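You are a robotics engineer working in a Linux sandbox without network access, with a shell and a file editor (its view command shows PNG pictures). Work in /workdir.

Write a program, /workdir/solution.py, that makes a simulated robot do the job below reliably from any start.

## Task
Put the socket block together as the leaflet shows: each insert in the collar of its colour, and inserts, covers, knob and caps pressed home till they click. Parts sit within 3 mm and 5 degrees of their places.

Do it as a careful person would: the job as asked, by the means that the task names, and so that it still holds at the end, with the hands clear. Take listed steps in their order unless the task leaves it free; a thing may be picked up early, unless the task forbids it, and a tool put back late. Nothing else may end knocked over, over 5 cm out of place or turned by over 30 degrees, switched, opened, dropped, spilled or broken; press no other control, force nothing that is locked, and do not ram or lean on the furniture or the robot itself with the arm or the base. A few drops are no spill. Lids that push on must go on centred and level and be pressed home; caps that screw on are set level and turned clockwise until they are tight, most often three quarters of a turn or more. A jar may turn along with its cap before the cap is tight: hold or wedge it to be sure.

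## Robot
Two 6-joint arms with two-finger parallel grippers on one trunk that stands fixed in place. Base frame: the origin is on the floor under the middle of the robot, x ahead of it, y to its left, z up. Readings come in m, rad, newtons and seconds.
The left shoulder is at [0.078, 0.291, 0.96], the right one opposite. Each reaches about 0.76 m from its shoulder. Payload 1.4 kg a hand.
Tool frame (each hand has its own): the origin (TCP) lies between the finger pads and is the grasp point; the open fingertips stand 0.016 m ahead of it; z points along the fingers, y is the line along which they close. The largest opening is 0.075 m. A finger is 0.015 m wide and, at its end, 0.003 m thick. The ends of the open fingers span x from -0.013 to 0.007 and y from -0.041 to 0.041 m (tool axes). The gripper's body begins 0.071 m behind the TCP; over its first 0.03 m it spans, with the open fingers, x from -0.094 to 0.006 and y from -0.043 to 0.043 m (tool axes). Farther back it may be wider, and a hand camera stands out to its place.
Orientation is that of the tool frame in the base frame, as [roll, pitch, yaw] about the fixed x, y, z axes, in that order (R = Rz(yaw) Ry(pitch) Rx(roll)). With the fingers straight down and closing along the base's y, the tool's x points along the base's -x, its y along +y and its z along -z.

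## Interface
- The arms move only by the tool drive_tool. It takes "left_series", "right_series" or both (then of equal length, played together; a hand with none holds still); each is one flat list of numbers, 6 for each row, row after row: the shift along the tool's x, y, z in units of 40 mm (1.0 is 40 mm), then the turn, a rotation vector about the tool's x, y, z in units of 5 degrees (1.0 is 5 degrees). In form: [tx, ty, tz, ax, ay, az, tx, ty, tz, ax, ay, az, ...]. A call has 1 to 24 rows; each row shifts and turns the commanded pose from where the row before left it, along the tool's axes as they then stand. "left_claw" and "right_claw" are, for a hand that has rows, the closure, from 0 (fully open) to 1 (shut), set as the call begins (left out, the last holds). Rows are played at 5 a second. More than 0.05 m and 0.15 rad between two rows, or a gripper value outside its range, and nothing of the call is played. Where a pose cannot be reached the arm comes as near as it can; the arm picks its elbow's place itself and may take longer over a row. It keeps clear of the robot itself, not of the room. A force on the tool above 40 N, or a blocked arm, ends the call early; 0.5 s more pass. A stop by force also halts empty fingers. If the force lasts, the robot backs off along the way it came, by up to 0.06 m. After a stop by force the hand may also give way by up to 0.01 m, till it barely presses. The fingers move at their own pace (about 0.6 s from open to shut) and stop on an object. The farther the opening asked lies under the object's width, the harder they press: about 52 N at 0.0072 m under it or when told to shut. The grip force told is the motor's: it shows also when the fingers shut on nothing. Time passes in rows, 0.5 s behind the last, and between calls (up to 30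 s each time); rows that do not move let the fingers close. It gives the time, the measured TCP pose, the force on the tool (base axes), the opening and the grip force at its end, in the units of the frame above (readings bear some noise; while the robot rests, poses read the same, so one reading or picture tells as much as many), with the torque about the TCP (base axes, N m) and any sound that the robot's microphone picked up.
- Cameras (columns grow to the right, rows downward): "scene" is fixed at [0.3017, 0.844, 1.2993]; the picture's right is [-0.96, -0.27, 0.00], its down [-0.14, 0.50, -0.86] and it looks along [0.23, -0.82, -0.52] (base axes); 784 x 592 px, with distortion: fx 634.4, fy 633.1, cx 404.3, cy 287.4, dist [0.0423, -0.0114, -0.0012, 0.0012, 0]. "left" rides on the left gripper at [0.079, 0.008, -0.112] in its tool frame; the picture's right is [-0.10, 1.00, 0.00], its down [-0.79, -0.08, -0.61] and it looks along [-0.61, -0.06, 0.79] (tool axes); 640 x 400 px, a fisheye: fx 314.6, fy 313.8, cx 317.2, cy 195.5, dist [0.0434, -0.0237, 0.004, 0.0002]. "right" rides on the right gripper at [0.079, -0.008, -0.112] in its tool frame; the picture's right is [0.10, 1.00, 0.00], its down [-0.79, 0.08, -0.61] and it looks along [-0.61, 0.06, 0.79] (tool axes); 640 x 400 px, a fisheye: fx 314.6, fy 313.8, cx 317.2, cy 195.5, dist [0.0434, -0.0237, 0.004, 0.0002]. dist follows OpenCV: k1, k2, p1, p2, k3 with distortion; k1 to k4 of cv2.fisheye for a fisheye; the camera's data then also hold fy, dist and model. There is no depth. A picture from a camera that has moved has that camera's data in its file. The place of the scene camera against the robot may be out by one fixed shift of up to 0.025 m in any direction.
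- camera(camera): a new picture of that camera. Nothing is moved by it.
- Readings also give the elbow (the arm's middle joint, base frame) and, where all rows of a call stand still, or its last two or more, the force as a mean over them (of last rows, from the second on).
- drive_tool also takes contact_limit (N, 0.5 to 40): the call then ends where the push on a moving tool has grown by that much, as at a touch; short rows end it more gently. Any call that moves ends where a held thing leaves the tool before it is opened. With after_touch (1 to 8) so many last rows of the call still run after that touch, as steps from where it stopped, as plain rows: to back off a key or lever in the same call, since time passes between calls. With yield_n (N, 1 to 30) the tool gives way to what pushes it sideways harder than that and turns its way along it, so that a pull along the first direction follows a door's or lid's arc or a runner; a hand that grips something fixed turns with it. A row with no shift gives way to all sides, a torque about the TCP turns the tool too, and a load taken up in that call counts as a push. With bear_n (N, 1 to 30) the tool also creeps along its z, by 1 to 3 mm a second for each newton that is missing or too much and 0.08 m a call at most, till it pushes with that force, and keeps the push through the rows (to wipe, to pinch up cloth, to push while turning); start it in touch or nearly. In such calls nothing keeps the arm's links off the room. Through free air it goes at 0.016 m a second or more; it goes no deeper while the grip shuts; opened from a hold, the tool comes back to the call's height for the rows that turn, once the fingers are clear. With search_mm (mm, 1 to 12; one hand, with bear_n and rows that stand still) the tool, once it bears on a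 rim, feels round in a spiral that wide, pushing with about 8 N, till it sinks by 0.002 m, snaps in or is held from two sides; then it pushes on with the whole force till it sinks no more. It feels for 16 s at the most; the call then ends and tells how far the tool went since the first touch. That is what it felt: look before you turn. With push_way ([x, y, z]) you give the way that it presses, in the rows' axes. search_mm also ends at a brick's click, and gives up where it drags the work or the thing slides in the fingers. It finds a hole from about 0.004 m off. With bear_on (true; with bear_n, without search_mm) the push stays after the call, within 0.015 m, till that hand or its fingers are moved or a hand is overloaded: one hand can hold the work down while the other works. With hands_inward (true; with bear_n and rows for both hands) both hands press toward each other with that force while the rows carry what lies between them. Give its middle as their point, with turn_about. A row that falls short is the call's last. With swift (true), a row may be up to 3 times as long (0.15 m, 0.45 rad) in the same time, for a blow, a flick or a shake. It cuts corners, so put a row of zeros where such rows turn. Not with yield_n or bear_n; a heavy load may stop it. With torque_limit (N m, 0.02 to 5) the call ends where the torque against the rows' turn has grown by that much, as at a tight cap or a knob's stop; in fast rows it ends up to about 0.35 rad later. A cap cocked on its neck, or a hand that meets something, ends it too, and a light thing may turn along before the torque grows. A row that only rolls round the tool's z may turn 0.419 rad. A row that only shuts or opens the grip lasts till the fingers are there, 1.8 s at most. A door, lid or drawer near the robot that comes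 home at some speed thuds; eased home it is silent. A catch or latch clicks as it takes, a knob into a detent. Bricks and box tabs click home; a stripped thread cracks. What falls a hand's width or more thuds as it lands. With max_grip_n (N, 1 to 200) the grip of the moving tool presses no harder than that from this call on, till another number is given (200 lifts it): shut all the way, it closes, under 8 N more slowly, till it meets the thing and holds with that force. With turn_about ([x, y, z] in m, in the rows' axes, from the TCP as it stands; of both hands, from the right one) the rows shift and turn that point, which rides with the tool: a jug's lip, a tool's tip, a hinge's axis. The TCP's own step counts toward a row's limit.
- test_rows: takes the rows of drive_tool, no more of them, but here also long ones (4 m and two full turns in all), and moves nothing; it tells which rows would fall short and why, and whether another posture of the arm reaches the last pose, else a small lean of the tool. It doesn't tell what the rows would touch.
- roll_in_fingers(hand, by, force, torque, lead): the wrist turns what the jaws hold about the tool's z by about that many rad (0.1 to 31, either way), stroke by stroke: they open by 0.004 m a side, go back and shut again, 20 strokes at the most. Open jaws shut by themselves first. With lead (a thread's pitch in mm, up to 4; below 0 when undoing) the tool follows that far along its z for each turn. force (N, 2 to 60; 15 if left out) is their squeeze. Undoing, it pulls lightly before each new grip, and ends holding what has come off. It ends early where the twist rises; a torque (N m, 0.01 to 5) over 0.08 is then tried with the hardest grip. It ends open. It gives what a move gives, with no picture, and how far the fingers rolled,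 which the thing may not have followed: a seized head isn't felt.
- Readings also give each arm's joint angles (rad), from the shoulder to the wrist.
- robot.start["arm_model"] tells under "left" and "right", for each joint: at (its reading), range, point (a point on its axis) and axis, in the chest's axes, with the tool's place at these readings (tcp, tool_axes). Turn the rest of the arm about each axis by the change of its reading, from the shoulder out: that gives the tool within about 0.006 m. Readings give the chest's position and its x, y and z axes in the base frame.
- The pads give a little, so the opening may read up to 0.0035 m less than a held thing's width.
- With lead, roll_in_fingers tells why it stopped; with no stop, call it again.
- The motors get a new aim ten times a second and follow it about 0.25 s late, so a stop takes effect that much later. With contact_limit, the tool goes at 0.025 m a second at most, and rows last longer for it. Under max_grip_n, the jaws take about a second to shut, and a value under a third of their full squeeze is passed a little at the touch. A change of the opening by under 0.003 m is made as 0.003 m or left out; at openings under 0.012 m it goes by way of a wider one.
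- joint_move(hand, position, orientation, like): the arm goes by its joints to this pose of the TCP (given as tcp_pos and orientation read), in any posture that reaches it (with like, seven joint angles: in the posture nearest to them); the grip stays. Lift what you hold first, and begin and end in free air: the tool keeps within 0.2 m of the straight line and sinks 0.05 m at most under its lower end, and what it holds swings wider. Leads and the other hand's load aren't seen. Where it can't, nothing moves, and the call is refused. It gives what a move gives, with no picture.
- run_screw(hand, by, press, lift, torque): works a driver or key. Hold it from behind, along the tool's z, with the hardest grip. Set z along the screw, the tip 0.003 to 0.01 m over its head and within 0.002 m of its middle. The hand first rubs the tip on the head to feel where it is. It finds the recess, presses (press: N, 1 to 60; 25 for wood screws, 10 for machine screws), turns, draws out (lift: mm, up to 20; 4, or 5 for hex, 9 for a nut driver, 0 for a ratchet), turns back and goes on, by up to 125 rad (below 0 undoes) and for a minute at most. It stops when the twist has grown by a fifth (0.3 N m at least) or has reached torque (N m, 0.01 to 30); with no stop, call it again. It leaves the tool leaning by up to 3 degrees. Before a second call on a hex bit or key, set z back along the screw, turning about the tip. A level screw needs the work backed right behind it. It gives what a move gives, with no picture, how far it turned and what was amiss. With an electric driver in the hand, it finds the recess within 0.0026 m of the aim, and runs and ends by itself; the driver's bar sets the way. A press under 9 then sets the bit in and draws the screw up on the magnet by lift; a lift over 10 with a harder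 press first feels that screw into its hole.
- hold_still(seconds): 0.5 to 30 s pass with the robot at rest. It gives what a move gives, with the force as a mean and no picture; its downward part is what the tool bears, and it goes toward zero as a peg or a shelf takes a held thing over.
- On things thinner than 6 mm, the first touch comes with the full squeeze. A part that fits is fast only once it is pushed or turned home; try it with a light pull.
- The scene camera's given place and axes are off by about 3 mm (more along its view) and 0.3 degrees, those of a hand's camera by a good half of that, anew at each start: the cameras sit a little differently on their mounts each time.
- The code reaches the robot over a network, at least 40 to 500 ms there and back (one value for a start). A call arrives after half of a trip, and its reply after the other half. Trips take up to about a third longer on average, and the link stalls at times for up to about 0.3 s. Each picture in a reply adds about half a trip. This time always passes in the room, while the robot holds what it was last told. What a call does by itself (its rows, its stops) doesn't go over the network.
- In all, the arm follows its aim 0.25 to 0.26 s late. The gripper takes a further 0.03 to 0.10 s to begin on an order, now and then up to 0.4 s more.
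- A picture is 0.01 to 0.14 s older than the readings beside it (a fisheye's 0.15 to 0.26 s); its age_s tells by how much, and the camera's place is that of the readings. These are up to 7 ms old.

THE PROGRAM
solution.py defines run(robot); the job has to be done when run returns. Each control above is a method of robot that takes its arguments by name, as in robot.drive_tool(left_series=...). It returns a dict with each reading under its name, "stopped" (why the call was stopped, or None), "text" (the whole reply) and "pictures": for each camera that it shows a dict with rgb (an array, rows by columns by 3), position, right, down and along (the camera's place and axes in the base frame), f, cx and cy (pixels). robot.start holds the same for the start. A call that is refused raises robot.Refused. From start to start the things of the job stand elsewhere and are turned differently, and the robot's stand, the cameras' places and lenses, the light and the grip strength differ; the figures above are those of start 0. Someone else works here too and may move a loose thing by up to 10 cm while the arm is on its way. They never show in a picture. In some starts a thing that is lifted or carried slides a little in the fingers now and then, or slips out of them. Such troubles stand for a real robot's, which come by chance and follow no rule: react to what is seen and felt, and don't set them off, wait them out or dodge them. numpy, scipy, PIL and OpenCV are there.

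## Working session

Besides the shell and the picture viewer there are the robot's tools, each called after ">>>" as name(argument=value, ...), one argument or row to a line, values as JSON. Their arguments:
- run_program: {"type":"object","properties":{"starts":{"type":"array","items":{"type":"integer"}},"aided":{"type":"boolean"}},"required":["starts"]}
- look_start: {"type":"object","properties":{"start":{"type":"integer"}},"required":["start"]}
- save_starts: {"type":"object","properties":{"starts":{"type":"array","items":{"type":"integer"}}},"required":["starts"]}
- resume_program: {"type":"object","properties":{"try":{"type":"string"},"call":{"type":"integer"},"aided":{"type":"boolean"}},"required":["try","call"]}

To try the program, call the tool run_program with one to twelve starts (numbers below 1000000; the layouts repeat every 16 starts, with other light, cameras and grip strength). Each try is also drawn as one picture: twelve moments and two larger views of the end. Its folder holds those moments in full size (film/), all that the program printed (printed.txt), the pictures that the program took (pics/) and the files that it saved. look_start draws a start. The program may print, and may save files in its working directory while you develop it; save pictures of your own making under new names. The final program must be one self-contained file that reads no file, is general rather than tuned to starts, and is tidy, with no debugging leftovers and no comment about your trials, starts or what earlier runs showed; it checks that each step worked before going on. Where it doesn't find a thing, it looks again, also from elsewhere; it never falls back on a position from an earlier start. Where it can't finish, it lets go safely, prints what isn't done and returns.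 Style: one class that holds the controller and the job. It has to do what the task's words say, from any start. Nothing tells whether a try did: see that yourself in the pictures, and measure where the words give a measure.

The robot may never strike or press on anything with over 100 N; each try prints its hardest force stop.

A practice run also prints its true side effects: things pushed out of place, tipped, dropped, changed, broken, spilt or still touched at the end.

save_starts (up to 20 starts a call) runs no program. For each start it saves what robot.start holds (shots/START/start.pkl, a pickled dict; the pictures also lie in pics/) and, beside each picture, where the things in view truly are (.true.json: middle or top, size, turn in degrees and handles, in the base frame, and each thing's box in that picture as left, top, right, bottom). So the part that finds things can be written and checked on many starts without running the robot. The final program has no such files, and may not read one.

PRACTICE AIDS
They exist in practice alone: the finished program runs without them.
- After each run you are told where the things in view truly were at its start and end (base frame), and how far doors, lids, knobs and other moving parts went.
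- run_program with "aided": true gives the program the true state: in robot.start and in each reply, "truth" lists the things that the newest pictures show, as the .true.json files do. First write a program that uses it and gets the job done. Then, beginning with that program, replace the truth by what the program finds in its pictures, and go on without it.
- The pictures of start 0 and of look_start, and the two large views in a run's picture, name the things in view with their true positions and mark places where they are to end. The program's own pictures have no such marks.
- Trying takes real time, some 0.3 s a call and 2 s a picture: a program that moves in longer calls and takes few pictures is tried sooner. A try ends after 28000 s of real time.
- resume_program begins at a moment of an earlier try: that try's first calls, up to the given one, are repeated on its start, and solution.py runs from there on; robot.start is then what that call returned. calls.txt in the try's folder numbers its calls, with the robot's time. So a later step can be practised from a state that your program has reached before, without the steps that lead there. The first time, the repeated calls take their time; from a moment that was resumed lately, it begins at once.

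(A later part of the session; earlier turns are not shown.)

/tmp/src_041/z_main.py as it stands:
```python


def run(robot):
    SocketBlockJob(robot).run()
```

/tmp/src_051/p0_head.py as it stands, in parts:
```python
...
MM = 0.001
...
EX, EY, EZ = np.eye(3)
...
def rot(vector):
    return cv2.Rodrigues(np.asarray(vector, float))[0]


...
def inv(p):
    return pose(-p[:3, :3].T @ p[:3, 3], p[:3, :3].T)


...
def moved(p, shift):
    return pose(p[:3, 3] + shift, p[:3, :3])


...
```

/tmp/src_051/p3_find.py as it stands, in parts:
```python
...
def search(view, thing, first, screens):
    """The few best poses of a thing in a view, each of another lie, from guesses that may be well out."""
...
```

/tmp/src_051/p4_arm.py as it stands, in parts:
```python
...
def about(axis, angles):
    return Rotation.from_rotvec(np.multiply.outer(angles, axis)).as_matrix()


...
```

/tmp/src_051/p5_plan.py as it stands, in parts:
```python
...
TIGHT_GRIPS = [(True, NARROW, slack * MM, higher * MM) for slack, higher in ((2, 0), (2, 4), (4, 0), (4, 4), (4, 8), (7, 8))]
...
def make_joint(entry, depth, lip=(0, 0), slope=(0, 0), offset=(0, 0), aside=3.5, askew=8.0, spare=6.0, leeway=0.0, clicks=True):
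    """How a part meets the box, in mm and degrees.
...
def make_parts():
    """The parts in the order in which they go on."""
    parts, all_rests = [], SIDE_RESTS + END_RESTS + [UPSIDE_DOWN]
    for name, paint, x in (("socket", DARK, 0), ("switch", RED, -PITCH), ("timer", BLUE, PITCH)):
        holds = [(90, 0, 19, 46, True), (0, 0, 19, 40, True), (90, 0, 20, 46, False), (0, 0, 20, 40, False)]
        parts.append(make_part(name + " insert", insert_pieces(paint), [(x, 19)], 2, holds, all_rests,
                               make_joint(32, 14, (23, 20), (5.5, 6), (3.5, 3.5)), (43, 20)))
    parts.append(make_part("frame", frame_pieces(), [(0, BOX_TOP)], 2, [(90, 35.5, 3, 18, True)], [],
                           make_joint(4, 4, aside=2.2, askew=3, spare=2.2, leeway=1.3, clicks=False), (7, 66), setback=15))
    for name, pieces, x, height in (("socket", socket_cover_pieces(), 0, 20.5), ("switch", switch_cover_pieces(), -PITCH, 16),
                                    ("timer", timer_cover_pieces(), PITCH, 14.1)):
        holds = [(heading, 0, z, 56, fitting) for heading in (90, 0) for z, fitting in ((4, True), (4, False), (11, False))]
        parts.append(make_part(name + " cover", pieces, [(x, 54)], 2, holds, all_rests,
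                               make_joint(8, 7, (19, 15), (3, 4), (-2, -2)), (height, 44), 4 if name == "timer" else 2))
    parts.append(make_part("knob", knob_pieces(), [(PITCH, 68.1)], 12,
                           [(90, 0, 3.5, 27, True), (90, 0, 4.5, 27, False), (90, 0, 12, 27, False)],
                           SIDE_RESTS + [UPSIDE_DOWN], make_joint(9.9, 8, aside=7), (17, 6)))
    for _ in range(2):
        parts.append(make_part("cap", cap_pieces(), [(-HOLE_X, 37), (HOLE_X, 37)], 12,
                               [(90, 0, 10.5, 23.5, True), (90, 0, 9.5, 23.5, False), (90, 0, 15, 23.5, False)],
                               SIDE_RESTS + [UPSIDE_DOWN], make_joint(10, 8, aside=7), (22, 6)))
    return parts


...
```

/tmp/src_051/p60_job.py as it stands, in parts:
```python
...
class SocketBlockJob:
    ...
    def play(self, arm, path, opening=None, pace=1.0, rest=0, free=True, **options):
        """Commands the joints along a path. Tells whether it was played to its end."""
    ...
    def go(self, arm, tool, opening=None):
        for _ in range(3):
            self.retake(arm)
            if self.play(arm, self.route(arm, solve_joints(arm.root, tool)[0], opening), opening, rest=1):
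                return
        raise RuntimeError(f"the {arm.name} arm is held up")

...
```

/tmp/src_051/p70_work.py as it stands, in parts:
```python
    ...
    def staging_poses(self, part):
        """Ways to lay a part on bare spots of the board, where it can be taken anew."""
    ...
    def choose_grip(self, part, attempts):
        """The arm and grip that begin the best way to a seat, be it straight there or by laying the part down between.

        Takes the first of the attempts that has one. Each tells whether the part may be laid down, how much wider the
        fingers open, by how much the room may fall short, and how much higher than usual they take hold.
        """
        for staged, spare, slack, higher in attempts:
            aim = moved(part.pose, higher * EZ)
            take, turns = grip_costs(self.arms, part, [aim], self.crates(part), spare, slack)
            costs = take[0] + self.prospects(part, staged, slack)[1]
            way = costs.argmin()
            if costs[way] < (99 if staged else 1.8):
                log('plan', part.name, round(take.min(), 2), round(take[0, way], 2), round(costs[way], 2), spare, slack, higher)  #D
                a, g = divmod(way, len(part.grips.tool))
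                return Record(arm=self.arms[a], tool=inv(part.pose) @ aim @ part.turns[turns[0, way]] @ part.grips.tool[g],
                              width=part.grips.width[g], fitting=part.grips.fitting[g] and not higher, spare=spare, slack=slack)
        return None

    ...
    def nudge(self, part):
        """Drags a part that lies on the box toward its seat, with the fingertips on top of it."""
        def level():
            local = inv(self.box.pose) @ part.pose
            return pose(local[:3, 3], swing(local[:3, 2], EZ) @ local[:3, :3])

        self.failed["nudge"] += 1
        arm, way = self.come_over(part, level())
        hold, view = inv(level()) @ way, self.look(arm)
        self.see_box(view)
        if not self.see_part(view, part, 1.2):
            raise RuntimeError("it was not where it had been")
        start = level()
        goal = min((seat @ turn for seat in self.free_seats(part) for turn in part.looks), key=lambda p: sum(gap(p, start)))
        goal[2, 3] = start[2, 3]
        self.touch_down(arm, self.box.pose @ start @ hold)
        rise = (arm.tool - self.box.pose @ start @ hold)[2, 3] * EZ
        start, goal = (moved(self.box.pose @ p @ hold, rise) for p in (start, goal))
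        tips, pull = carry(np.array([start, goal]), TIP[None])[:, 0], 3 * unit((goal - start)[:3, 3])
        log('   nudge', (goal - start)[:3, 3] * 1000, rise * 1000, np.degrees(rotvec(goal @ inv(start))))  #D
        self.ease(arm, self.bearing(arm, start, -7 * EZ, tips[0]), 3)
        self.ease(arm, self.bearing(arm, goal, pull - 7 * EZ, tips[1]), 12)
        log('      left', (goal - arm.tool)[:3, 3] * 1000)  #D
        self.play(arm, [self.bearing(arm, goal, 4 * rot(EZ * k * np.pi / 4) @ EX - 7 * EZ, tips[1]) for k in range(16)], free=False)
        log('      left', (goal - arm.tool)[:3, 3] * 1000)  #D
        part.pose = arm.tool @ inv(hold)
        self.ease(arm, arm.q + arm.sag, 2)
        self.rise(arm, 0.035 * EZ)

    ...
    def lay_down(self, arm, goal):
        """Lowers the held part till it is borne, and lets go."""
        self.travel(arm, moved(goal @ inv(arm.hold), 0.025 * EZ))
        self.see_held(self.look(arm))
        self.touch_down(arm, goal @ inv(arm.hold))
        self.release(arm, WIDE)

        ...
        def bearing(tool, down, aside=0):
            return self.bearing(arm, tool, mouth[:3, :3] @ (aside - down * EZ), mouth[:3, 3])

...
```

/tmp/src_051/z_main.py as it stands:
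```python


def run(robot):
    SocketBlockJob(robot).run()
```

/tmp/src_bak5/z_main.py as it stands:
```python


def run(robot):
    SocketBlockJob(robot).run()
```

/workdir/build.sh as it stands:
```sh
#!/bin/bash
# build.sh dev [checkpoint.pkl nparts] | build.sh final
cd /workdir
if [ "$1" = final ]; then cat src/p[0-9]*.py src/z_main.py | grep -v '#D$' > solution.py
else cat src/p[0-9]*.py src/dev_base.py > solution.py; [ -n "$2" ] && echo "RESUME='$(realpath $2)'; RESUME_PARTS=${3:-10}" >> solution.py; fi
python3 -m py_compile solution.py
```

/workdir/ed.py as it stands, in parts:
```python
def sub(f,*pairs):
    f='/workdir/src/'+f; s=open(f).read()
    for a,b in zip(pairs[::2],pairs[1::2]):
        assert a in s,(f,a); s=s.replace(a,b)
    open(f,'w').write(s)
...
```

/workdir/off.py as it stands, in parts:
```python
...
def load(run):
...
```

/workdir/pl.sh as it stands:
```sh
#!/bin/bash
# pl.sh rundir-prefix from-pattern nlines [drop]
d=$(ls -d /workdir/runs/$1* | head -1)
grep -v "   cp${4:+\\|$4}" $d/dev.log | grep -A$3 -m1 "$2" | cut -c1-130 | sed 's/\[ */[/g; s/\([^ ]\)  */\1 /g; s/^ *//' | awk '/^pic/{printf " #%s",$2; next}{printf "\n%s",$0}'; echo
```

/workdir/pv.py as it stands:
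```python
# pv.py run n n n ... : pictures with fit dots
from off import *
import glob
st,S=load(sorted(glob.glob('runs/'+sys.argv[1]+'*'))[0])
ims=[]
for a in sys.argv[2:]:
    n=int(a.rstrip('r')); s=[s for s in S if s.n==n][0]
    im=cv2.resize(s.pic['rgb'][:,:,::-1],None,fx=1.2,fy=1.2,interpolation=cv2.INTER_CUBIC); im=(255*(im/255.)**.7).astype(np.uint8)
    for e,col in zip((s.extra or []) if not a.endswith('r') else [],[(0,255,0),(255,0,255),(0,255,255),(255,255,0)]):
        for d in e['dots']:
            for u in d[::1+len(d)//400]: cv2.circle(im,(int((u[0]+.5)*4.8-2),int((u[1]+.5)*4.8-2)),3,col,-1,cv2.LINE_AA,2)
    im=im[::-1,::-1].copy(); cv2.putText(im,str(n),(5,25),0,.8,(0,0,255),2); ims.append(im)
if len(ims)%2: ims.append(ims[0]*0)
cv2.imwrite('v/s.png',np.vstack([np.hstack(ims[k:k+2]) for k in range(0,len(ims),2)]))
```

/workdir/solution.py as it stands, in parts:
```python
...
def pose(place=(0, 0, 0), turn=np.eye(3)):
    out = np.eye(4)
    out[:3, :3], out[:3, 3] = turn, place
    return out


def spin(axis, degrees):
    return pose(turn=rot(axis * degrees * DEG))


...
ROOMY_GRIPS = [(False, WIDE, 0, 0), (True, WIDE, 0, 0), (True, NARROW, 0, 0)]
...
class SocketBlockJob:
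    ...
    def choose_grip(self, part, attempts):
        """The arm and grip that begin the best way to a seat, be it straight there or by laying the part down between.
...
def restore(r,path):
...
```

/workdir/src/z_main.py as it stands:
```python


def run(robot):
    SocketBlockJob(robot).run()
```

```bash
cd /workdir && ./pl.sh 052_start107 "PART frame" 100 'land\|truth\| at \|seat off' | head -70; echo ------; ./pl.sh 052_start155 "PART frame" 170 'land\|truth' | head -120
```

```text
PART frame 183 #186
inspect 0.74 [1.5 -1.6 -0.9] tilt 1 True
plan frame 0.11 0.83 1.93 0.016 0 0
arm left width 0.018000000000000002 lean 55 fitting True
see part 0.82 [-1.1 1.1 3.4] 0.6 #188
see part 0.7 [0.7 1.7 0.1] 0.2 #190
closed 16.9 18.000000000000004
see held 0.78 [0.3 -0.0 -0.5] [-0.0 -0.4 0.3] #194
goal seat 1.16 [608.8 -74.1 801.0]
see held 0.62 [-0.1 -0.0 -0.0] [0.1 0.3 0.2] #197
see box 0.75 [2.7 -9.6 1.9] [-0.9 -0.1 -0.7] #197
see held 0.69 [0.2 -0.0 -0.3] [0.1 -0.4 -0.1] #199
see box 0.79 [1.5 2.1 0.4] [-0.6 -0.1 0.3] #199
see box 0.77 [-3.3 -2.5 -1.6] [-0.5 0.2 -0.6] #204
see held 0.69 [-0.1 -0.0 -0.5] [0.3 -0.1 -0.5] #204
see held 0.69 [0.2 0.0 -0.3] [-0.0 0.0 -0.0] #207
see box 0.79 [3.5 2.8 1.5] [-0.4 -0.0 0.7] #207
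see box 0.79 [0.9 -2.5 -2.0] [-0.4 0.1 -1.8] #212
see held 0.78 [0.1 -0.0 -0.8] [0.1 -0.2 0.1] #212
see held 0.69 [0.4 -0.0 -0.5] [0.0 -0.5 0.0] #215
see box 0.51 [4.8 2.6 4.2] [-0.2 0.2 0.1]
wide [137.8 81.4 327.3] 0.8 [2.8 2.6 1.5] [-0.3 4.1 0.2] #215
see box 0.81 [-2.1 0.7 -2.4] [0.1 0.2 -0.2] #221
see held 0.69 [-0.2 0.1 -1.0] [-0.6 -2.8 0.3] #221
TROUBLE it has shifted in the fingers 222
goal stage 3.83 [485.1 228.3 765.1]
see held 0.66 [-1.3 0.0 1.1] [-0.1 -1.2 -0.0] #225 #233
inspect 0.82 [-0.6 -3.1 -3.4] tilt 0 True
plan frame 0.06 0.06 3.44 0.016 0 0
arm left width 0.018000000000000002 lean 5 fitting True
see part 0.85 [-0.5 -0.1 0.4] 0.2 #235
see part 0.88 [0.5 1.8 -0.1] 0.3 #237
closed 16.9 18.000000000000004
see held 0.78 [0.2 -0.0 0.0] [0.3 -0.1 -0.1] #241
goal stage 50.06 [483.8 224.3 762.3]
see held 0.83 [0.0 0.0 -0.1] [0.0 -0.0 -0.0] #243 #251
inspect 0.81 [-0.1 0.3 -0.7] tilt 0 True
plan frame 0.06 2.48 2.92 0.006 0.002 0.0
arm right width 0.018000000000000002 lean 55 fitting True
see part 0.81 [-8.5 4.6 5.3] 0.9 #254
see part 0.65 [-0.9 1.0 0.5] 0.7 #256
closed 16.9 18.000000000000004
see held 0.57 [-0.2 0.0 0.3] [-0.1 -0.6 -0.0] #260
goal seat 0.45 [618.3 -80.0 799.6]
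see held 0.74 [0.2 0.0 -0.2] [-0.0 0.1 0.0] #262
see box 0.78 [-0.5 4.4 0.2] [0.9 -0.2 0.0] #262
see held 0.65 [0.1 0.0 -0.2] [0.0 0.0 0.1] #264
see box 0.81 [-0.7 2.0 0.6] [0.8 -0.2 -0.0] #264
see box 0.79 [-1.4 0.6 -1.9] [0.5 -0.1 0.2] #269
see held 0.83 [0.4 0.0 -0.9] [0.2 -0.3 -0.2] #269
press right 20 0.3
see box 0.79 [2.0 -1.7 1.1] [0.4 -0.0 -0.3] #274
sits 0.87 [-0.2 -0.0 0.3] #274
PART socket cover 274 #276
inspect 0.82 [-5.6 1.8 2.5] tilt 1 True
plan socket cover 0.08 0.08 2.28 0.016 0 0
arm left width 0.056 lean 5 fitting True
see part 0.89 [5.3 -4.8 -0.2] 0.5 #279
see part 0.88 [0.9 0.7 0.1] 0.3 #281
closed 55.4 56.0
see held 0.76 [0.4 -0.0 -0.1] [0.0 0.2 -0.1] #285
------

PART frame 140 #143
inspect 0.78 [0.9 0.1 -0.4] tilt 0 True
plan frame 0.06 0.78 2.06 0.016 0 0
arm left width 0.018000000000000002 lean 55 fitting True
see part 0.88 [-1.7 0.8 1.3] 0.6 #145
see part 0.78 [-0.3 0.9 0.3] 0.3 #147
closed 17.0 18.000000000000004
see held 0.8 [-0.3 0.0 -1.0] [0.2 -0.3 -0.0] #151
goal seat 1.46 [613.3 -75.9 799.9]
see held 0.69 [-0.1 -0.0 -0.1] [0.1 0.3 0.2] #154
see box 0.81 [1.3 -4.8 -0.8] [-0.5 0.0 0.1] #154
see held 0.72 [0.2 -0.0 -0.4] [0.1 -0.3 0.0] #156
see box 0.85 [0.4 1.5 -0.3] [-0.4 0.1 0.0] #156
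at [0.5 1.9 0.4] [0.3 0.1 -0.0]
at [1.2 1.8 -0.2] [0.7 0.2 -0.3]
at [-1.3 2.0 -1.1] [0.5 0.3 -0.1]
see box 0.8 [-2.6 -2.0 -1.1] [-0.3 0.4 -0.4] #161
see held 0.73 [0.3 0.0 -0.5] [0.2 0.2 -0.2] #161
seat off [-3.3 3.6 4.4] [0.7 -0.0 0.3]
see held 0.75 [0.4 0.0 -0.4] [-0.0 0.0 -0.0] #164
see box 0.84 [3.1 2.1 1.7] [-0.3 -0.0 0.4] #164
at [1.1 0.6 0.3] [0.4 -0.1 0.3]
at [1.0 -0.6 -1.0] [0.2 0.3 -0.1]
at [1.6 -1.8 -2.0] [-0.4 0.4 -0.4]
see box 0.81 [-2.2 -1.3 -1.3] [-0.1 0.1 -0.3] #169
see held 0.75 [0.0 -0.0 -0.7] [0.2 0.4 -0.2] #169
seat off [0.2 -0.4 4.0] [-0.7 -0.1 -1.2]
see held 0.75 [-0.1 -0.0 0.0] [0.0 0.6 0.1] #172
see box 0.81 [2.1 0.9 1.1] [-0.2 0.0 0.3] #172
at [1.1 0.7 1.2] [0.2 -0.1 -0.1]
at [0.4 -1.2 -0.4] [-0.1 0.5 -0.3]
at [0.1 0.1 -1.8] [0.3 0.7 -0.1]
see box 0.83 [-1.9 -1.4 -1.6] [-0.1 0.3 -0.4] #178
see held 0.7 [-0.2 -0.0 -0.7] [0.4 -0.3 -0.5] #178
seat off [-1.2 1.1 4.5] [0.8 -0.0 1.3]
see held 0.72 [0.1 0.0 -0.3] [-0.0 0.9 0.1] #181
see box 0.81 [2.2 1.6 1.7] [-0.1 0.6 0.4] #181
at [-0.5 1.9 0.7] [0.6 0.0 0.3]
at [0.3 0.7 -0.5] [0.3 0.2 0.0]
at [1.0 -0.7 -2.5] [0.0 -0.1 -0.6]
see box 0.72 [4.5 -0.8 -0.4] [-0.1 0.4 -1.9] #187
see held 0.78 [0.1 -0.0 -0.7] [0.0 -0.3 0.0] #187
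seat off [-0.0 -5.7 1.7] [0.2 -0.4 1.2]
TROUBLE it would not go in 188
goal stage 4.04 [482.2 229.6 763.1]
see held 0.74 [0.4 -0.0 -0.1] [-0.0 0.3 0.1] #191 #198
inspect 0.85 [1.9 -6.0 -3.0] tilt 0 True
plan frame 0.11 0.82 2.62 0.016 0 0
arm left width 0.018000000000000002 lean 55 fitting True
see part 0.88 [-1.2 1.4 1.0] 0.6 #200
see part 0.76 [-0.4 1.4 0.5] 0.1 #202
closed 17.0 18.000000000000004
see held 0.81 [0.6 -0.0 -0.6] [0.1 -0.5 0.3] #207
goal seat 2.05 [620.8 -79.8 798.8]
see held 0.76 [-0.3 -0.0 -0.0] [0.1 0.3 0.0] #210
see box 0.54 [0.4 -1.1 0.6] [-0.0 1.1 -0.0]
wide [237.1 236.0 449.6] 0.78 [-1.2 -1.2 -0.5] [-0.2 3.3 -0.1] #210
TROUBLE it has shifted in the fingers 210
goal stage 4.18 [485.0 224.6 763.3]
see held 0.76 [0.7 0.0 -0.5] [0.1 -0.1 0.0] #213 #221
inspect 0.85 [2.0 -2.5 -2.5] tilt 0 True
plan frame 0.15 0.15 3.63 0.016 0 0
arm left width 0.018000000000000002 lean 5 fitting True
see part 0.85 [-0.8 -0.8 -0.1] 0.3 #223
see part 0.91 [0.2 2.6 0.0] 0.3 #225
closed 17.0 18.000000000000004
see held 0.85 [-0.2 0.1 -0.5] [-0.0 -0.1 -0.2] #229
goal stage 50.16 [486.7 221.3 761.3]
see held 0.82 [-0.0 0.0 -0.0] [0.0 -0.0 0.0] #231 #239
inspect 0.85 [0.8 -0.2 -0.3] tilt 0 True
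plan frame 0.16 2.52 2.98 0.006 0.002 0.0
arm right width 0.018000000000000002 lean 55 fitting True
see part 0.76 [-3.0 2.3 5.1] 0.5 #242
see part 0.7 [-0.9 1.0 0.4] 0.1 #244
closed 17.0 18.000000000000004
see held 0.72 [-0.2 -0.0 -0.6] [0.2 2.3 -0.3] #251
goal seat 0.55 [622.0 -80.7 798.0]
see held 0.77 [1.0 -0.0 0.3] [0.0 2.0 -0.0] #253
see box 0.78 [1.1 3.5 0.7] [0.7 -0.2 -0.4] #253
see held 0.74 [-0.2 -0.0 0.2] [-0.0 0.1 0.0] #255
see box 0.8 [-0.8 2.4 0.0] [0.5 -0.1 0.2] #255
at [-0.6 0.7 -0.2] [0.8 0.1 0.0]
at [-0.5 -0.1 -1.7] [0.4 0.0 -0.0]
at [-1.1 -1.7 -4.4] [-0.4 0.2 -0.0]
see box 0.83 [-0.5 0.6 -1.4] [0.4 0.3 -0.2] #260
see held 0.83 [0.0 -0.0 -0.2] [0.1 -0.2 -0.1] #260
seat off [-0.5 -2.0 1.2] [0.2 0.0 0.1]
press right 20 0.34
see box 0.79 [1.7 -1.4 1.1] [0.3 0.0 -0.2] #265
sits 0.57 [0.0 -0.1 0.5] #265
seat off [0.0 -0.1 0.5] [0.4 0.2 -0.0]
PART socket cover 265 #267
inspect 0.83 [-2.2 1.7 1.9] tilt 1 True
plan socket cover 0.08 0.08 2.49 0.016 0 0
arm left width 0.056 lean 5 fitting True
see part 0.92 [0.0 -3.7 -0.4] 0.6 #270
see part 0.87 [0.0 0.4 -0.3] 0.4 #272
closed 55.4 56.0
see held 0.78 [1.0 0.1 3.2] [-0.0 -0.1 0.1] #276
goal stage 2.35 [441.3 118.4 752.0]
see held 0.86 [-0.4 0.1 0.1] [-0.0 0.2 0.0] #278 #285
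inspect 0.87 [0.2 -2.2 -1.3] tilt 1 True
plan socket cover 0.09 0.5 1.32 0.016 0 0
arm right width 0.056 lean 50 fitting True
see part 0.86 [-0.1 3.4 3.0] 0.7 #288
see part 0.88 [-1.2 0.8 0.1] 0.1 #290
closed 55.4 56.0
see held 0.63 [0.4 -0.0 -0.9] [-0.0 0.1 -0.0] #294
goal seat 0.86 [624.9 -76.1 806.2]
see held 0.61 [0.2 -0.0 -0.3] [-0.0 0.1 0.0] #296
see box 0.57 [0.7 0.6 0.8] [0.2 0.0 -0.1]
wide [272.9 272.8 276.3] 0.57 [0.7 0.6 0.8] [0.2 0.0 -0.1] #296
see held 0.68 [0.1 -0.0 -0.1] [-0.0 0.0 0.0]
```

```bash
cd /workdir && ls runs/051_start107/pics | head -5; python3 - <<'EOF'
import glob,json,numpy as np
fs=sorted(glob.glob('runs/051_start107/pics/*.json'))
out=[]
for f in fs:
    d=json.load(open(f)); n=f.split('/')[-1][:-5]
    if 'position' in d: out.append((n,np.round(np.array(d['position'])*1000).astype(int).tolist()))
print(len(out))
print(' '.join(f"{n[:3]}{n[4]}:{p[0]},{p[1]},{p[2]}" for n,p in out[48:125]))
EOF
```

```text
000_left.json
000_left.png
000_right.json
000_right.png
000_scene.json
152
203l:460,-41,854 210l:454,-37,848 214l:529,383,815 222l:359,273,905 226r:457,62,827 228r:454,63,798 240l:324,248,890 242l:260,106,960 244l:459,359,1013 247l:444,89,903 251l:460,307,932 253l:461,310,904 258l:459,312,929 260l:462,310,914 269l:358,264,901 271l:461,312,930 273l:457,311,905 277l:458,312,928 279l:461,310,914 288l:359,262,901 291r:458,60,829 293r:457,60,798 300r:451,58,819 307l:426,167,907 309l:348,-6,972 311l:491,302,970 314l:602,161,947 317l:509,68,922 319l:507,75,897 323l:508,76,922 325l:510,75,910 333l:437,188,896 335l:516,67,923 337l:510,73,900 341l:510,72,922 343l:512,72,911 351l:436,189,894 353l:513,68,924 355l:512,73,902 360l:510,74,922 362l:511,73,912 370l:439,189,896 372l:514,69,924 374l:514,74,902 378l:514,74,921 380l:516,73,915 387l:440,188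,898 390l:517,68,927 392l:512,71,902 397l:512,72,922 399l:514,72,912 406l:438,187,897 408l:518,79,931 410l:514,82,908 415l:514,82,929 417l:515,82,919 424l:439,185,899 426l:519,77,934 428l:514,81,910 432l:514,81,929 434l:516,81,917 442l:440,183,899 444l:521,76,933 446l:518,80,907 450l:518,80,930 452l:518,79,922 461l:442,181,899 463l:520,72,932 465l:517,79,907 469l:518,78,928 471l:520,77,920 478l:439,181,898 480l:520,72,933 482l:516,78,907 487l:518,79,930 489l:517,78,917 496l:440,182,898
```

```bash
cd /workdir && python3 pv.py 052_start155 156 161 169 178; for s in 123 139; do ./pl.sh 052_start$s "PART frame" 50 'land' | sed '/PART socket cover/,$d' | tail -n +9; done;  ./pl.sh 052_start155 "PART frame" 50 'land' | grep truth
```

```text
see part 0.79 [0.4 1.2 0.5] 0.2 #145
truth [3.3 -2.0 1.9] tilt 1 0 yaw 0
closed 16.9 18.000000000000004
see held 0.78 [0.8 -0.0 -0.6] [0.2 0.1 0.1] #149
truth [2.5 -0.7 2.6] tilt 1 1 yaw 0
goal seat 1.16 [610.3 -74.9 800.5]
see held 0.69 [-0.3 -0.0 0.3] [0.1 0.1 0.1] #152
truth [3.1 -2.7 6.4] tilt 7 8 yaw -1
see box 0.76 [2.7 -7.7 1.0] [-0.9 -0.1 -0.3] #152
see held 0.71 [0.2 -0.0 -0.2] [0.1 -0.2 0.1] #154
truth [3.4 -2.6 5.5] tilt 7 8 yaw 0
see box 0.81 [1.0 1.1 -0.1] [-0.6 0.0 0.2] #154
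at [0.3 1.1 0.8] [0.4 -0.2 0.3]
at [0.2 0.3 -0.3] [0.2 0.0 0.2]
at [0.6 -2.6 -4.9] [-0.2 0.5 -0.4]
see box 0.81 [-1.7 -1.1 -1.3] [-0.4 0.3 -0.4] #159
see held 0.82 [-0.6 -0.0 -0.5] [0.5 -0.4 -0.3] #159
truth [2.8 -3.5 5.0] tilt 6 7 yaw 0
seat off [-0.4 -1.2 1.4] [0.4 -0.3 -0.3]
press right 19 0.58
see box 0.75 [-1.9 7.0 -0.0] [0.4 -0.1 0.3] #165
sits 0.83 [-0.1 0.1 0.4] #165
seat off [-0.1 0.1 0.4] [-0.1 0.0 0.1]
see part 0.83 [0.7 0.3 0.3] 0.2 #162
truth [4.9 -7.7 3.0] tilt 1 0 yaw 0
closed 16.8 18.000000000000004
see held 0.76 [0.2 -0.0 -0.7] [0.1 -0.3 0.2] #166
truth [4.4 -6.1 3.6] tilt 2 0 yaw 0
goal seat 1.01 [607.2 -71.5 797.4]
see held 0.75 [-0.3 0.0 0.2] [0.1 0.1 0.0] #169
truth [2.6 -8.8 8.2] tilt 7 9 yaw -1
see box 0.59 [1.4 -14.5 6.6] [-1.0 -0.2 -0.3]
wide [280.3 286.9 75.2] 0.6 [1.4 -14.6 6.6] [-1.0 -0.2 -0.2] #169
see held 0.7 [0.1 0.0 -0.1] [0.0 -0.1 0.0] #171
truth [3.6 -7.0 7.0] tilt 7 8 yaw 0
see box 0.83 [4.0 -0.3 -1.2] [-0.9 -0.4 -0.1] #171
at [1.1 1.3 1.1] [0.6 -0.2 0.1]
at [1.6 0.0 0.5] [0.1 0.0 -0.2]
at [0.6 -1.7 -4.5] [-0.4 0.5 -0.3]
see box 0.81 [-1.3 -1.1 -1.5] [-0.6 -0.0 -0.3] #176
see held 0.83 [0.2 -0.0 -0.7] [0.3 -0.5 -0.2] #176
truth [2.4 -8.3 6.3] tilt 6 7 yaw 0
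seat off [-0.4 -1.4 1.4] [0.4 0.0 -0.1]
press right 19 0.57
see box 0.35 [-5.0 7.3 1.2] [-0.2 0.1 1.3]
wide [25.5 33.0 36.9] 0.37 [-6.5 7.2 1.3] [-0.2 -0.1 0.5] #182
refind box 0.49 [-4.4 20.7 -6.4]
refind box 0.8 [-5.6 15.1 -3.3]
TROUBLE the box was not where it had been 186
see box 0.8 [1.5 -0.7 -0.9] [0.1 0.2 -0.1] #188
sits 0.87 [-0.1 -0.1 0.3] #188
seat off [-0.1 -0.1 0.3] [0.1 0.1 -0.0]
press right 19 0.27
see box 0.78 [-0.1 1.8 0.3] [0.1 -0.0 0.1]
truth [3.3 -2.0 0.0] tilt 0 0 yaw 0
truth [1.5 -1.2 1.3] tilt 0 0 yaw 0
truth [1.2 -0.3 1.6] tilt 1 0 yaw 0
truth [1.2 0.2 1.8] tilt 1 0 yaw -1
truth [1.1 -2.0 3.5] tilt 8 8 yaw 0
truth [1.1 -0.4 3.6] tilt 7 8 yaw -1
truth [-1.8 -2.3 2.0] tilt 6 7 yaw -1
truth [-0.1 -0.7 4.4] tilt 7 8 yaw 0
truth [-2.0 -2.2 3.5] tilt 7 8 yaw -1
```

View /workdir/v/s.png

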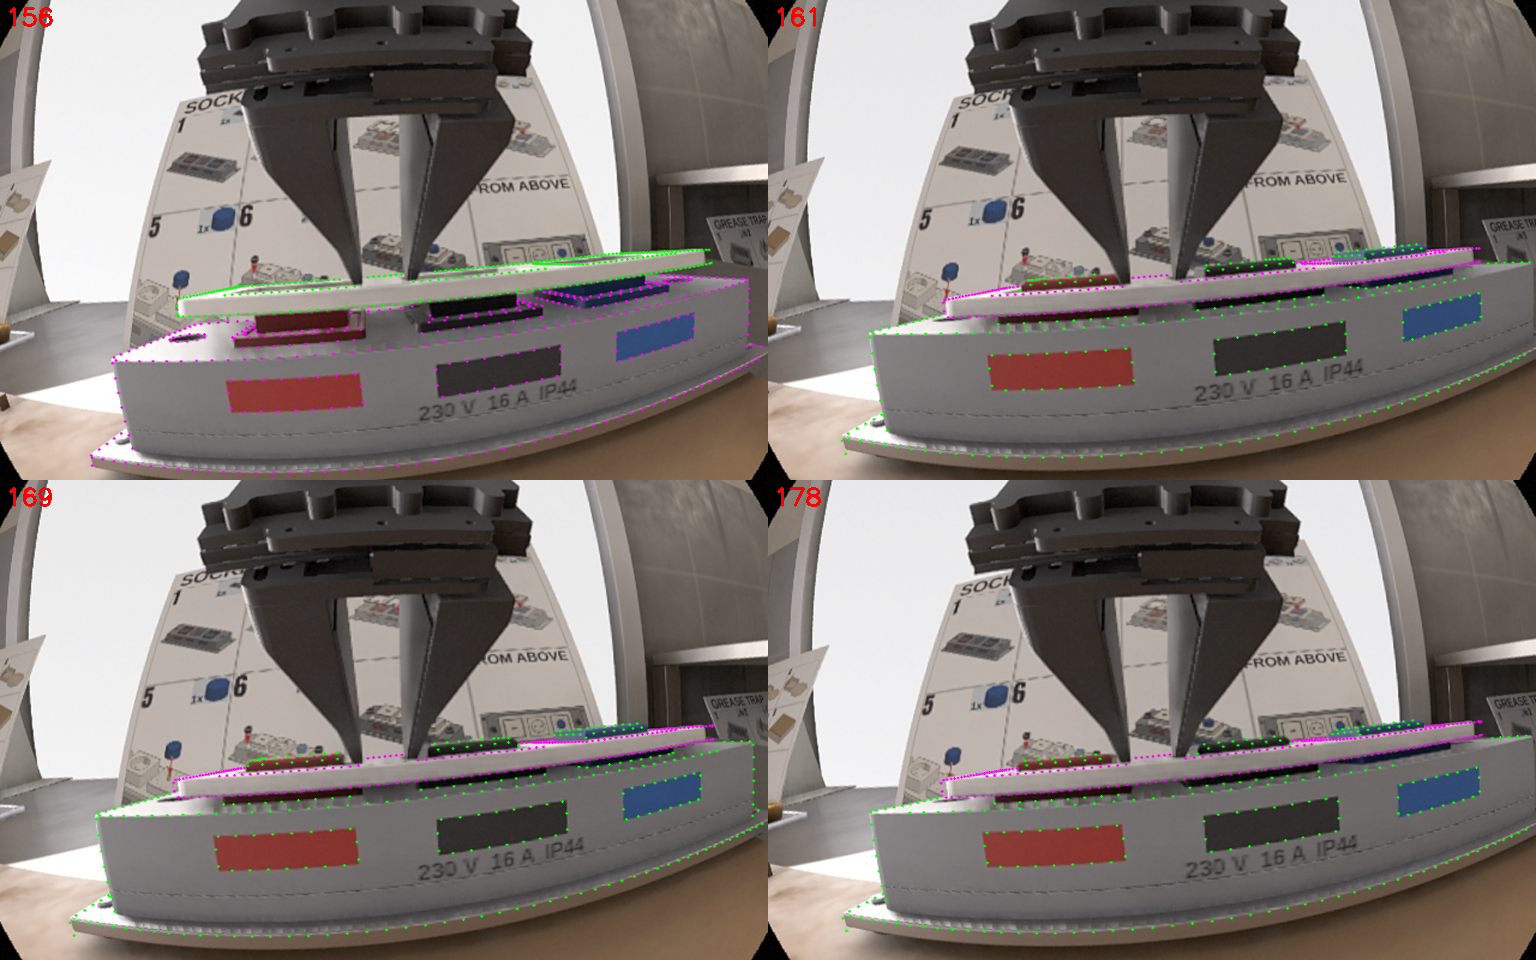

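```bash
cd /workdir && python3 - <<'EOF'
import glob,re
rows=[]
for f in sorted(glob.glob('runs/0[3-5]*/dev.log')):
    t=open(f).read()
    m=re.search(r'PART frame.*?(?=PART |END|\Z)',t,re.S)
    if not m or 'INJECT' in m.group(0): continue
    L=m.group(0).split('\n'); out=[]; lean=None
    for i,l in enumerate(L):
        if ' lean ' in l: out.append(l.split()[1][0]+l.split()[5])
        if 'seat off' in l and not any('sits' in x for x in L[i-2:i]):
            v=[float(x) for x in re.findall(r'-?\d+\.\d',l)]; out.append('(%.1f %.1f %.1f)'%tuple(v[:3]))
    if len(out)>2 or (out and int(out[0][1:])>=45): print(f.split('/')[1],' '.join(out))
    else: rows.append(out)
print(len(rows))
EOF
./pl.sh 052_start107 "PART frame" 75 'land\|truth\|see held' | tail -n +7 | head -28
```

```text
030_start11 r55 (-0.2 -12.3 3.2) (1.3 13.8 16.9) (-3.5 6.8 17.2) (-0.1 1.8 5.5) r55 (-0.2 -2.6 6.3) (-0.2 2.2 4.2) (-3.6 -14.8 5.2) (-1.4 -10.9 5.7) l1
030_start3 l55 (-3.9 2.8 0.5) (10.5 -1.5 14.2) (-0.1 -12.2 3.0) (0.1 -7.7 -0.3) l11
030_start4 l10 (-0.5 0.3 1.6) (-0.6 0.4 0.2)
032_start1 l45 (1.1 1.7 4.9) (2.4 0.3 4.9) (2.2 0.0 4.8) (2.6 0.4 4.9) l35 (-0.3 -0.3 1.3)
032_start11 l55 (-0.5 -0.4 0.6)
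032_start3 l50 l55 (-1.0 -1.5 1.1)
032_start4 l10 (-3.7 3.8 4.4) (-0.5 0.2 2.3)
033_start34 l45 (-0.6 -0.5 1.8)
033_start45 l35 (-1.2 3.2 4.5) (-0.5 0.0 1.6)
037_start50 l45 (-0.2 -0.5 1.1)
037_start51 l50 l55 (-0.7 -0.4 1.1)
037_start55 l25 (-0.4 2.9 3.1) l35
037_start58 l35 (-3.6 5.9 4.4) (2.5 1.7 4.2) (0.1 -0.1 2.6)
037_start59 l55 (-0.5 -1.6 1.2)
040_start67 l55 (-0.5 -1.2 2.3)
042_start92 l20 (-0.7 -0.1 3.5) (0.6 -1.2 4.4) (-0.3 1.2 4.2) (0.0 -0.0 4.4) l20 (-0.7 -0.3 0.8)
048_start87 l29 l29 l29 l29 l29 l29 l29 l29 l29 l29 l29 l29 l29
049_start93 (-20.2 -9.3 15.8) r36 (-0.7 -0.1 0.5)
052_start107 l55 (-3.8 3.3 4.2) (-0.6 -3.2 1.5) (-0.2 -12.4 3.3) l5 r55 (-0.5 -0.9 0.6)
052_start115 l50 (-0.1 -0.0 2.1)
052_start123 l55 (-0.4 -1.2 1.4)
052_start131 l55 l55 (-0.1 1.2 4.2) (0.4 -1.8 4.4) (0.3 -3.6 2.0) (0.2 -1.6 2.3)
052_start139 l55 (-0.4 -1.4 1.4)
052_start155 l55 (-3.3 3.6 4.4) (0.2 -0.4 4.0) (-1.2 1.1 4.5) (-0.0 -5.7 1.7) l55 l5 r55 (-0.5 -2.0 1.2)
26
see part 0.7 [0.7 1.7 0.1] 0.2 #190
closed 16.9 18.000000000000004 #194
goal seat 1.16 [608.8 -74.1 801.0] #197
see box 0.75 [2.7 -9.6 1.9] [-0.9 -0.1 -0.7] #197 #199
see box 0.79 [1.5 2.1 0.4] [-0.6 -0.1 0.3] #199
at [0.7 1.1 0.1] [0.0 -0.1 -0.0]
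at [1.8 0.3 -0.2] [0.4 -0.1 -0.2]
at [-1.4 0.6 -2.2] [0.3 0.6 0.1]
see box 0.77 [-3.3 -2.5 -1.6] [-0.5 0.2 -0.6] #204 #204
seat off [-3.8 3.3 4.2] [0.7 -0.1 0.7] #207
see box 0.79 [3.5 2.8 1.5] [-0.4 -0.0 0.7] #207
at [-0.4 1.1 0.2] [0.3 -0.1 0.0]
at [1.9 -0.6 -0.4] [0.5 0.1 -0.4]
at [2.1 -1.4 -4.8] [-0.2 0.2 -0.9]
see box 0.79 [0.9 -2.5 -2.0] [-0.4 0.1 -1.8] #212 #212
seat off [-0.6 -3.2 1.5] [0.1 -0.0 -0.3] #215
see box 0.51 [4.8 2.6 4.2] [-0.2 0.2 0.1]
wide [137.8 81.4 327.3] 0.8 [2.8 2.6 1.5] [-0.3 4.1 0.2] #215
at [-7.8 -10.0 -0.0] [1.1 -0.4 0.1]
at [-6.9 -11.5 -0.6] [1.0 0.1 -0.5]
at [-0.9 -13.2 -4.2] [0.6 -0.5 -1.5]
see box 0.81 [-2.1 0.7 -2.4] [0.1 0.2 -0.2] #221 #221
seat off [-0.2 -12.4 3.3] [3.6 -0.1 -0.0]
TROUBLE it has shifted in the fingers 222
goal stage 3.83 [485.1 228.3 765.1] #225 #233
inspect 0.82 [-0.6 -3.1 -3.4] tilt 0 True
plan frame 0.06 0.06 3.44 0.016 0 0
arm left width 0.018000000000000002 lean 5 fitting True
```

```bash
cd /workdir && cat > /tmp/e.py <<'EOF'
from ed import *
sub('p5_plan.py','make_joint(4, 4, aside=2.2, askew=3,','make_joint(4, 4, aside=6, askew=3,')
sub('p70_work.py',
'''        fingers open, by how much the room may fall short, and how much higher than usual they take hold.
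        """
        for staged, spare, slack, higher in attempts:
            aim = moved(part.pose, higher * EZ)
''',
'''        fingers open, by how much the room may fall short, and how much higher than usual they take hold. A part that
        has been laid down time and again is allowed less room still, lest it be moved to and fro for ever.
        """
        for staged, spare, slack, higher in attempts:
            aim, slack = moved(part.pose, higher * EZ), slack + 2 * MM * np.clip(self.failed["direct way"] - 2, 0, 3)
''',
'''        """Lowers the held part till it is borne, and lets go."""
''',
'''        """Lowers the held part till it is borne, and lets go."""
        self.failed["direct way"] += 1
''',
'''        self.play(arm, [self.bearing(arm, goal, 4 * rot(EZ * k * np.pi / 4) @ EX - 7 * EZ, tips[1]) for k in range(16)], free=False)
''',
'''        jiggles = 4 * about(EZ, np.arange(16) * np.pi / 4) @ EX
        self.play(arm, [self.bearing(arm, goal, jiggle - 7 * EZ, tips[1]) for jiggle in jiggles], free=False)
''')
EOF
PYTHONPATH=. python3 /tmp/e.py; ls runs/052_start107/cp_2[0-9][0-9].pkl runs/052_start155/cp_1[4-9][0-9].pkl; cat fake.py | head -40; cat off.py
```

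```text
runs/052_start107/cp_222.pkl
runs/052_start107/cp_231.pkl
runs/052_start107/cp_241.pkl
runs/052_start107/cp_249.pkl
runs/052_start107/cp_260.pkl
runs/052_start107/cp_272.pkl
runs/052_start107/cp_274.pkl
runs/052_start107/cp_285.pkl
runs/052_start107/cp_292.pkl
runs/052_start155/cp_140.pkl
runs/052_start155/cp_151.pkl
runs/052_start155/cp_188.pkl
runs/052_start155/cp_196.pkl
"""A job object fed from stored survey runs."""
from off import *
from tools_truth import truth
TN={'frame':'cover frame','knob':'timer knob','cap':'blanking cap'}
def tpose(t,h=None): return pose(np.array(t['centre'])-[0,0,(h or t['size'][2])/2],rot(EZ*t['yaw']*DEG))
def job(n):
    run=glob.glob(f'/workdir/runs/02[34]_start{n}')[0]; st,S=load(run); mounts,first=pickle.load(open(run+'/mounts.pkl','rb'))
    st=dict(st); st['pictures']=first; J=SocketBlockJob(Record(start=st))
    V=[J.aim(make_view(s.pic,arm=J.arms[HANDS.index(s.hand)],read=s.q,opening=s.opening,tag=s.tag,truth=s.truth)) for s in S]
    return J,V,truth(n%16)
def caljob(n):
    J,V,T=job(n); A,B,board=pickle.load(open(f'v/cal{n}.pkl','rb'))
    for a,(root,off) in zip(J.arms,A): a.root,a.offset=root,off
    J.box.pose=B; J.board.pose=board; J.note(J.reply)
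    return J,[J.aim(v) for v in V],T
from core import *
import pickle,sys,time
np.set_printoptions(precision=2,suppress=True,linewidth=200)
def load(run):
    st,sh=pickle.load(open(run+'/shots.pkl','rb'))
    roots={}
    for n in HANDS:
        p=np.array(st['arm_model'][n]['point'])+st['chest position']; roots[n]=pose(np.r_[p[0,:2],p[1,2]])
    out=[]
    for s in sh:
        h=s['hand']; p=dict(s['pic']); p['rgb']=cv2.imdecode(p['rgb'],1); r=s['read']
        T=pose(r[h+'_tcp_pos'],Rotation.from_euler('xyz',r[h+'_orientation']).as_matrix())
        out.append(Record(hand=h,pic=p,tool=T,q=solve_joints(roots[h],T)[0],root=roots[h],cam=camera_pose(p),opening=r[h+'_grip_width'],tag=s['tag'],truth=s['truth'],read=r,n=s['n'],extra=s.get('extra')))
    return st,out
def view_of(s,off=np.zeros(6)):
    T=chain(s.root,s.q+off)[0]
    return make_view(s.pic,T@inv(s.tool)@s.cam,placed(hand_screens(s.opening),T))
def draw(view,shape,p,im,col=(0,255,0),k=1,screens=()):
    h,i,_=showing_edges(view,shape,p[None],screens)
    for u in pixels(view,carry(p,shape.at[i])): cv2.circle(im,(int((u[0]+.5)*k*4-2),int((u[1]+.5)*k*4-2)),3,col,-1,cv2.LINE_AA,2)
def big(view,k=1): return cv2.resize(view.rgb[:,:,::-1],None,fx=k,fy=k,interpolation=cv2.INTER_CUBIC)
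from devlib import sheet
def shot(S,n):
    s=[s for s in S if s.n==n][0]; e=s.extra[-1]; T=e['tool'][HANDS.index(s.hand)]
    return make_view(s.pic,e['cam'],placed(hand_screens(s.opening),T)),e['poses'],T
def zoom(v,shape,p,size=500,g=.6,dots=True,fill=.6):
    u=pixels(v,carry(p,shape.points)); c=(u.min(0)+u.max(0))/2; r=(u.max(0)-u.min(0)).max()*fill; k=size/(2*r)
    M=np.array([[k,0,size/2-k*c[0]],[0,k,size/2-k*c[1]]]); im=cv2.warpAffine(v.rgb[:,:,::-1],M,(size,size),flags=cv2.INTER_CUBIC); im=(255*(im/255.)**g).astype(np.uint8)
    if dots:
        h,i,_=showing_edges(v,shape,p[None])
        for a in pixels(v,carry(p,shape.at[i])): cv2.circle(im,tuple(((M@np.r_[a,1])*4).astype(int).tolist()),4,(0,255,0),-1,cv2.LINE_AA,2)
    return im
```

```bash
cd /workdir && ./build.sh dev && mkdir -p /tmp/w && cp solution.py /tmp/w/sol.py && cd /tmp/w && cat > t.py <<'EOF'
import sol
from sol import *
sol.log=lambda *a: print('     ',*a)
for cp in ('052_start107/cp_249','052_start107/cp_231'):
    r=Record(start={}); J=restore(r,f'/workdir/runs/{cp}.pkl'); part=J.parts[3]; p0=part.pose.copy()
    print(cp,p0[:3,3])
    for name,p in (('as is',p0),('board',pose((0.574,0.143,0.752))@spin(EZ,-6)),('board+',pose((0.577,0.146,0.752))@spin(EZ,-6))):
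        for n in (0,3,4):
            J.failed['direct way']=n; part.pose=p
            g=J.choose_grip(part,ROOMY_GRIPS)
            print(name,n,g and (g.arm.name, round(np.degrees(np.arccos(min(1,-(p@g.tool)[2,2]))))))
EOF
python3 t.py 2>&1 | paste -sd' ' | sed 's/  */ /g; s/\(as is\|board+\?\) \([0-9]\) \(([^)]*)\|None\)/& \n/g'
```

```text
052_start107/cp_249 [0.5 0.2 0.8] as is 0 None 
 plan frame 0.06 2.51 2.95 0.016 0.002 0 as is 3 ('right', 55) 
 plan frame 0.06 2.51 2.95 0.016 0.004 0 as is 4 ('right', 55) 
 board 0 None 
 plan frame 0.33 0.33 4.36 0.016 0.002 0 board 3 ('left', 5) 
 plan frame 0.33 0.33 4.36 0.016 0.004 0 board 4 ('left', 5) 
 board+ 0 None 
 plan frame 0.36 0.36 4.39 0.016 0.002 0 board+ 3 ('left', 5) 
 plan frame 0.36 0.36 4.39 0.016 0.004 0 board+ 4 ('left', 5) 
 052_start107/cp_231 [0.5 0.2 0.8] plan frame 0.03 2.22 2.66 0.016 0.0 0 as is 0 ('right', 53) 
 plan frame 0.03 2.22 2.66 0.016 0.002 0 as is 3 ('right', 53) 
 plan frame 0.03 2.22 2.66 0.016 0.004 0 as is 4 ('right', 53) 
 plan frame 0.33 0.33 3.71 0.016 0.0 0 board 0 ('left', 5) 
 plan frame 0.33 0.33 3.71 0.016 0.002 0 board 3 ('left', 5) 
 plan frame 0.33 0.33 3.71 0.016 0.004 0 board 4 ('left', 5) 
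 plan frame 0.36 0.36 3.75 0.016 0.0 0 board+ 0 ('left', 5) 
 plan frame 0.36 0.36 3.75 0.016 0.002 0 board+ 3 ('left', 5) 
 plan frame 0.36 0.36 3.75 0.016 0.004 0 board+ 4 ('left', 5) 
```

```bash
cd /tmp/w && cat > t.py <<'EOF'
import sol
from sol import *
sol.log=lambda *a: print('     ',*a)
for cp in ('052_start107/cp_249','052_start107/cp_231'):
    r=Record(start={}); J=restore(r,f'/workdir/runs/{cp}.pkl'); part=J.parts[3]; p0=part.pose.copy()
    print(cp,p0[:3,3]*1000, 'box',J.box.pose[:3,3]*1000,'board',J.board.pose[:3,3]*1000,J.board.shape.half*1000)
    for name,p in (('board',pose((0.574,0.140,0.752))@spin(EZ,-6)),('board2',pose((0.564,0.140,0.752))@spin(EZ,-3))):
        part.pose=p; part.taken_from=p; print(name,'stages',len(J.staging_poses(part)))
        g=J.choose_grip(part,ROOMY_GRIPS) or J.choose_grip(part,TIGHT_GRIPS)
        print(name,g and (g.arm.name, round(np.degrees(np.arccos(min(1,-(p@g.tool)[2,2]))))))
print([( (lo*1000).round().tolist(),(hi*1000).round().tolist()) for lo,hi in J.board.shape.extents])
for q in J.parts[4:]: print(q.name, None if q.pose is None else (inv(J.board.pose)@q.pose)[:3,3]*1000)
print((inv(J.board.pose)@J.box.pose)[:3,3]*1000, part.shape.half*1000)
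EOF
python3 t.py; cd /workdir; sed -n 296,308p runs/051_start107/calls.txt
```

```text
052_start107/cp_249 [484.0 224.3 762.6] box [609.8 -80.2 753.4] board [470.3  20.8 740.0] [250.0 140.0  11.5]
board stages 1
      plan frame 0.2 3.47 3.91 0.006 0.004 0.008
board ('right', 55)
board2 stages 1
      plan frame 0.09 3.34 3.79 0.006 0.004 0.008
board2 ('right', 55)
052_start107/cp_231 [484.4 225.6 765.4] box [609.8 -80.2 753.4] board [470.3  20.8 740.0] [250.0 140.0  11.5]
board stages 1
      plan frame 0.2 3.47 3.91 0.006 0.004 0.008
board ('right', 55)
board2 stages 1
      plan frame 0.09 3.34 3.79 0.006 0.004 0.008
board2 ('right', 55)
[([-250.0, -140.0, 0.0], [250.0, 140.0, 12.0]), ([-238.0, -96.0, 12.0], [-178.0, -88.0, 22.0]), ([-238.0, -28.0, 12.0], [-178.0, -20.0, 22.0]), ([-238.0, 44.0, 12.0], [-178.0, 52.0, 22.0]), ([-238.0, 112.0, 12.0], [-178.0, 120.0, 22.0]), ([202.0, -38.0, 12.0], [228.0, -12.0, 23.0]), ([202.0, 32.0, 12.0], [228.0, 58.0, 23.0])]
socket cover [-115.5  -99.2   12.0]
switch cover [  -7.4 -150.1   10.8]
timer cover [  8.9 -32.3  12.0]
knob [304.1 -90.6  -0.0]
cap [305.2  69.6  -0.0]
cap [311.6  11.1   0.9]
[101.0 139.5  13.4] [111.0  40.0   2.9]
296 572.5 s camera
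297 574.8 s drive_tool
298 576.4 s drive_tool
299 578.3 s drive_tool
300 578.4 s camera
301 579.7 s drive_tool
302 579.8 s camera
303 582.1 s drive_tool
304 584.1 s drive_tool
305 585.1 s drive_tool
306 586.5 s drive_tool
307 588.4 s drive_tool
308 592.7 s drive_tool
```

```bash
cd /workdir && python3 - <<'EOF'
import cv2,numpy as np
fs=['300_right','307_left','314_left','323_left']
ims=[cv2.imread(f'runs/051_start107/pics/{f}.png')[::-1,::-1] for f in fs]
cv2.imwrite('v/s.png',np.vstack([np.hstack(ims[:2]),np.hstack(ims[2:])]))
EOF
```

```text
(no output)
```

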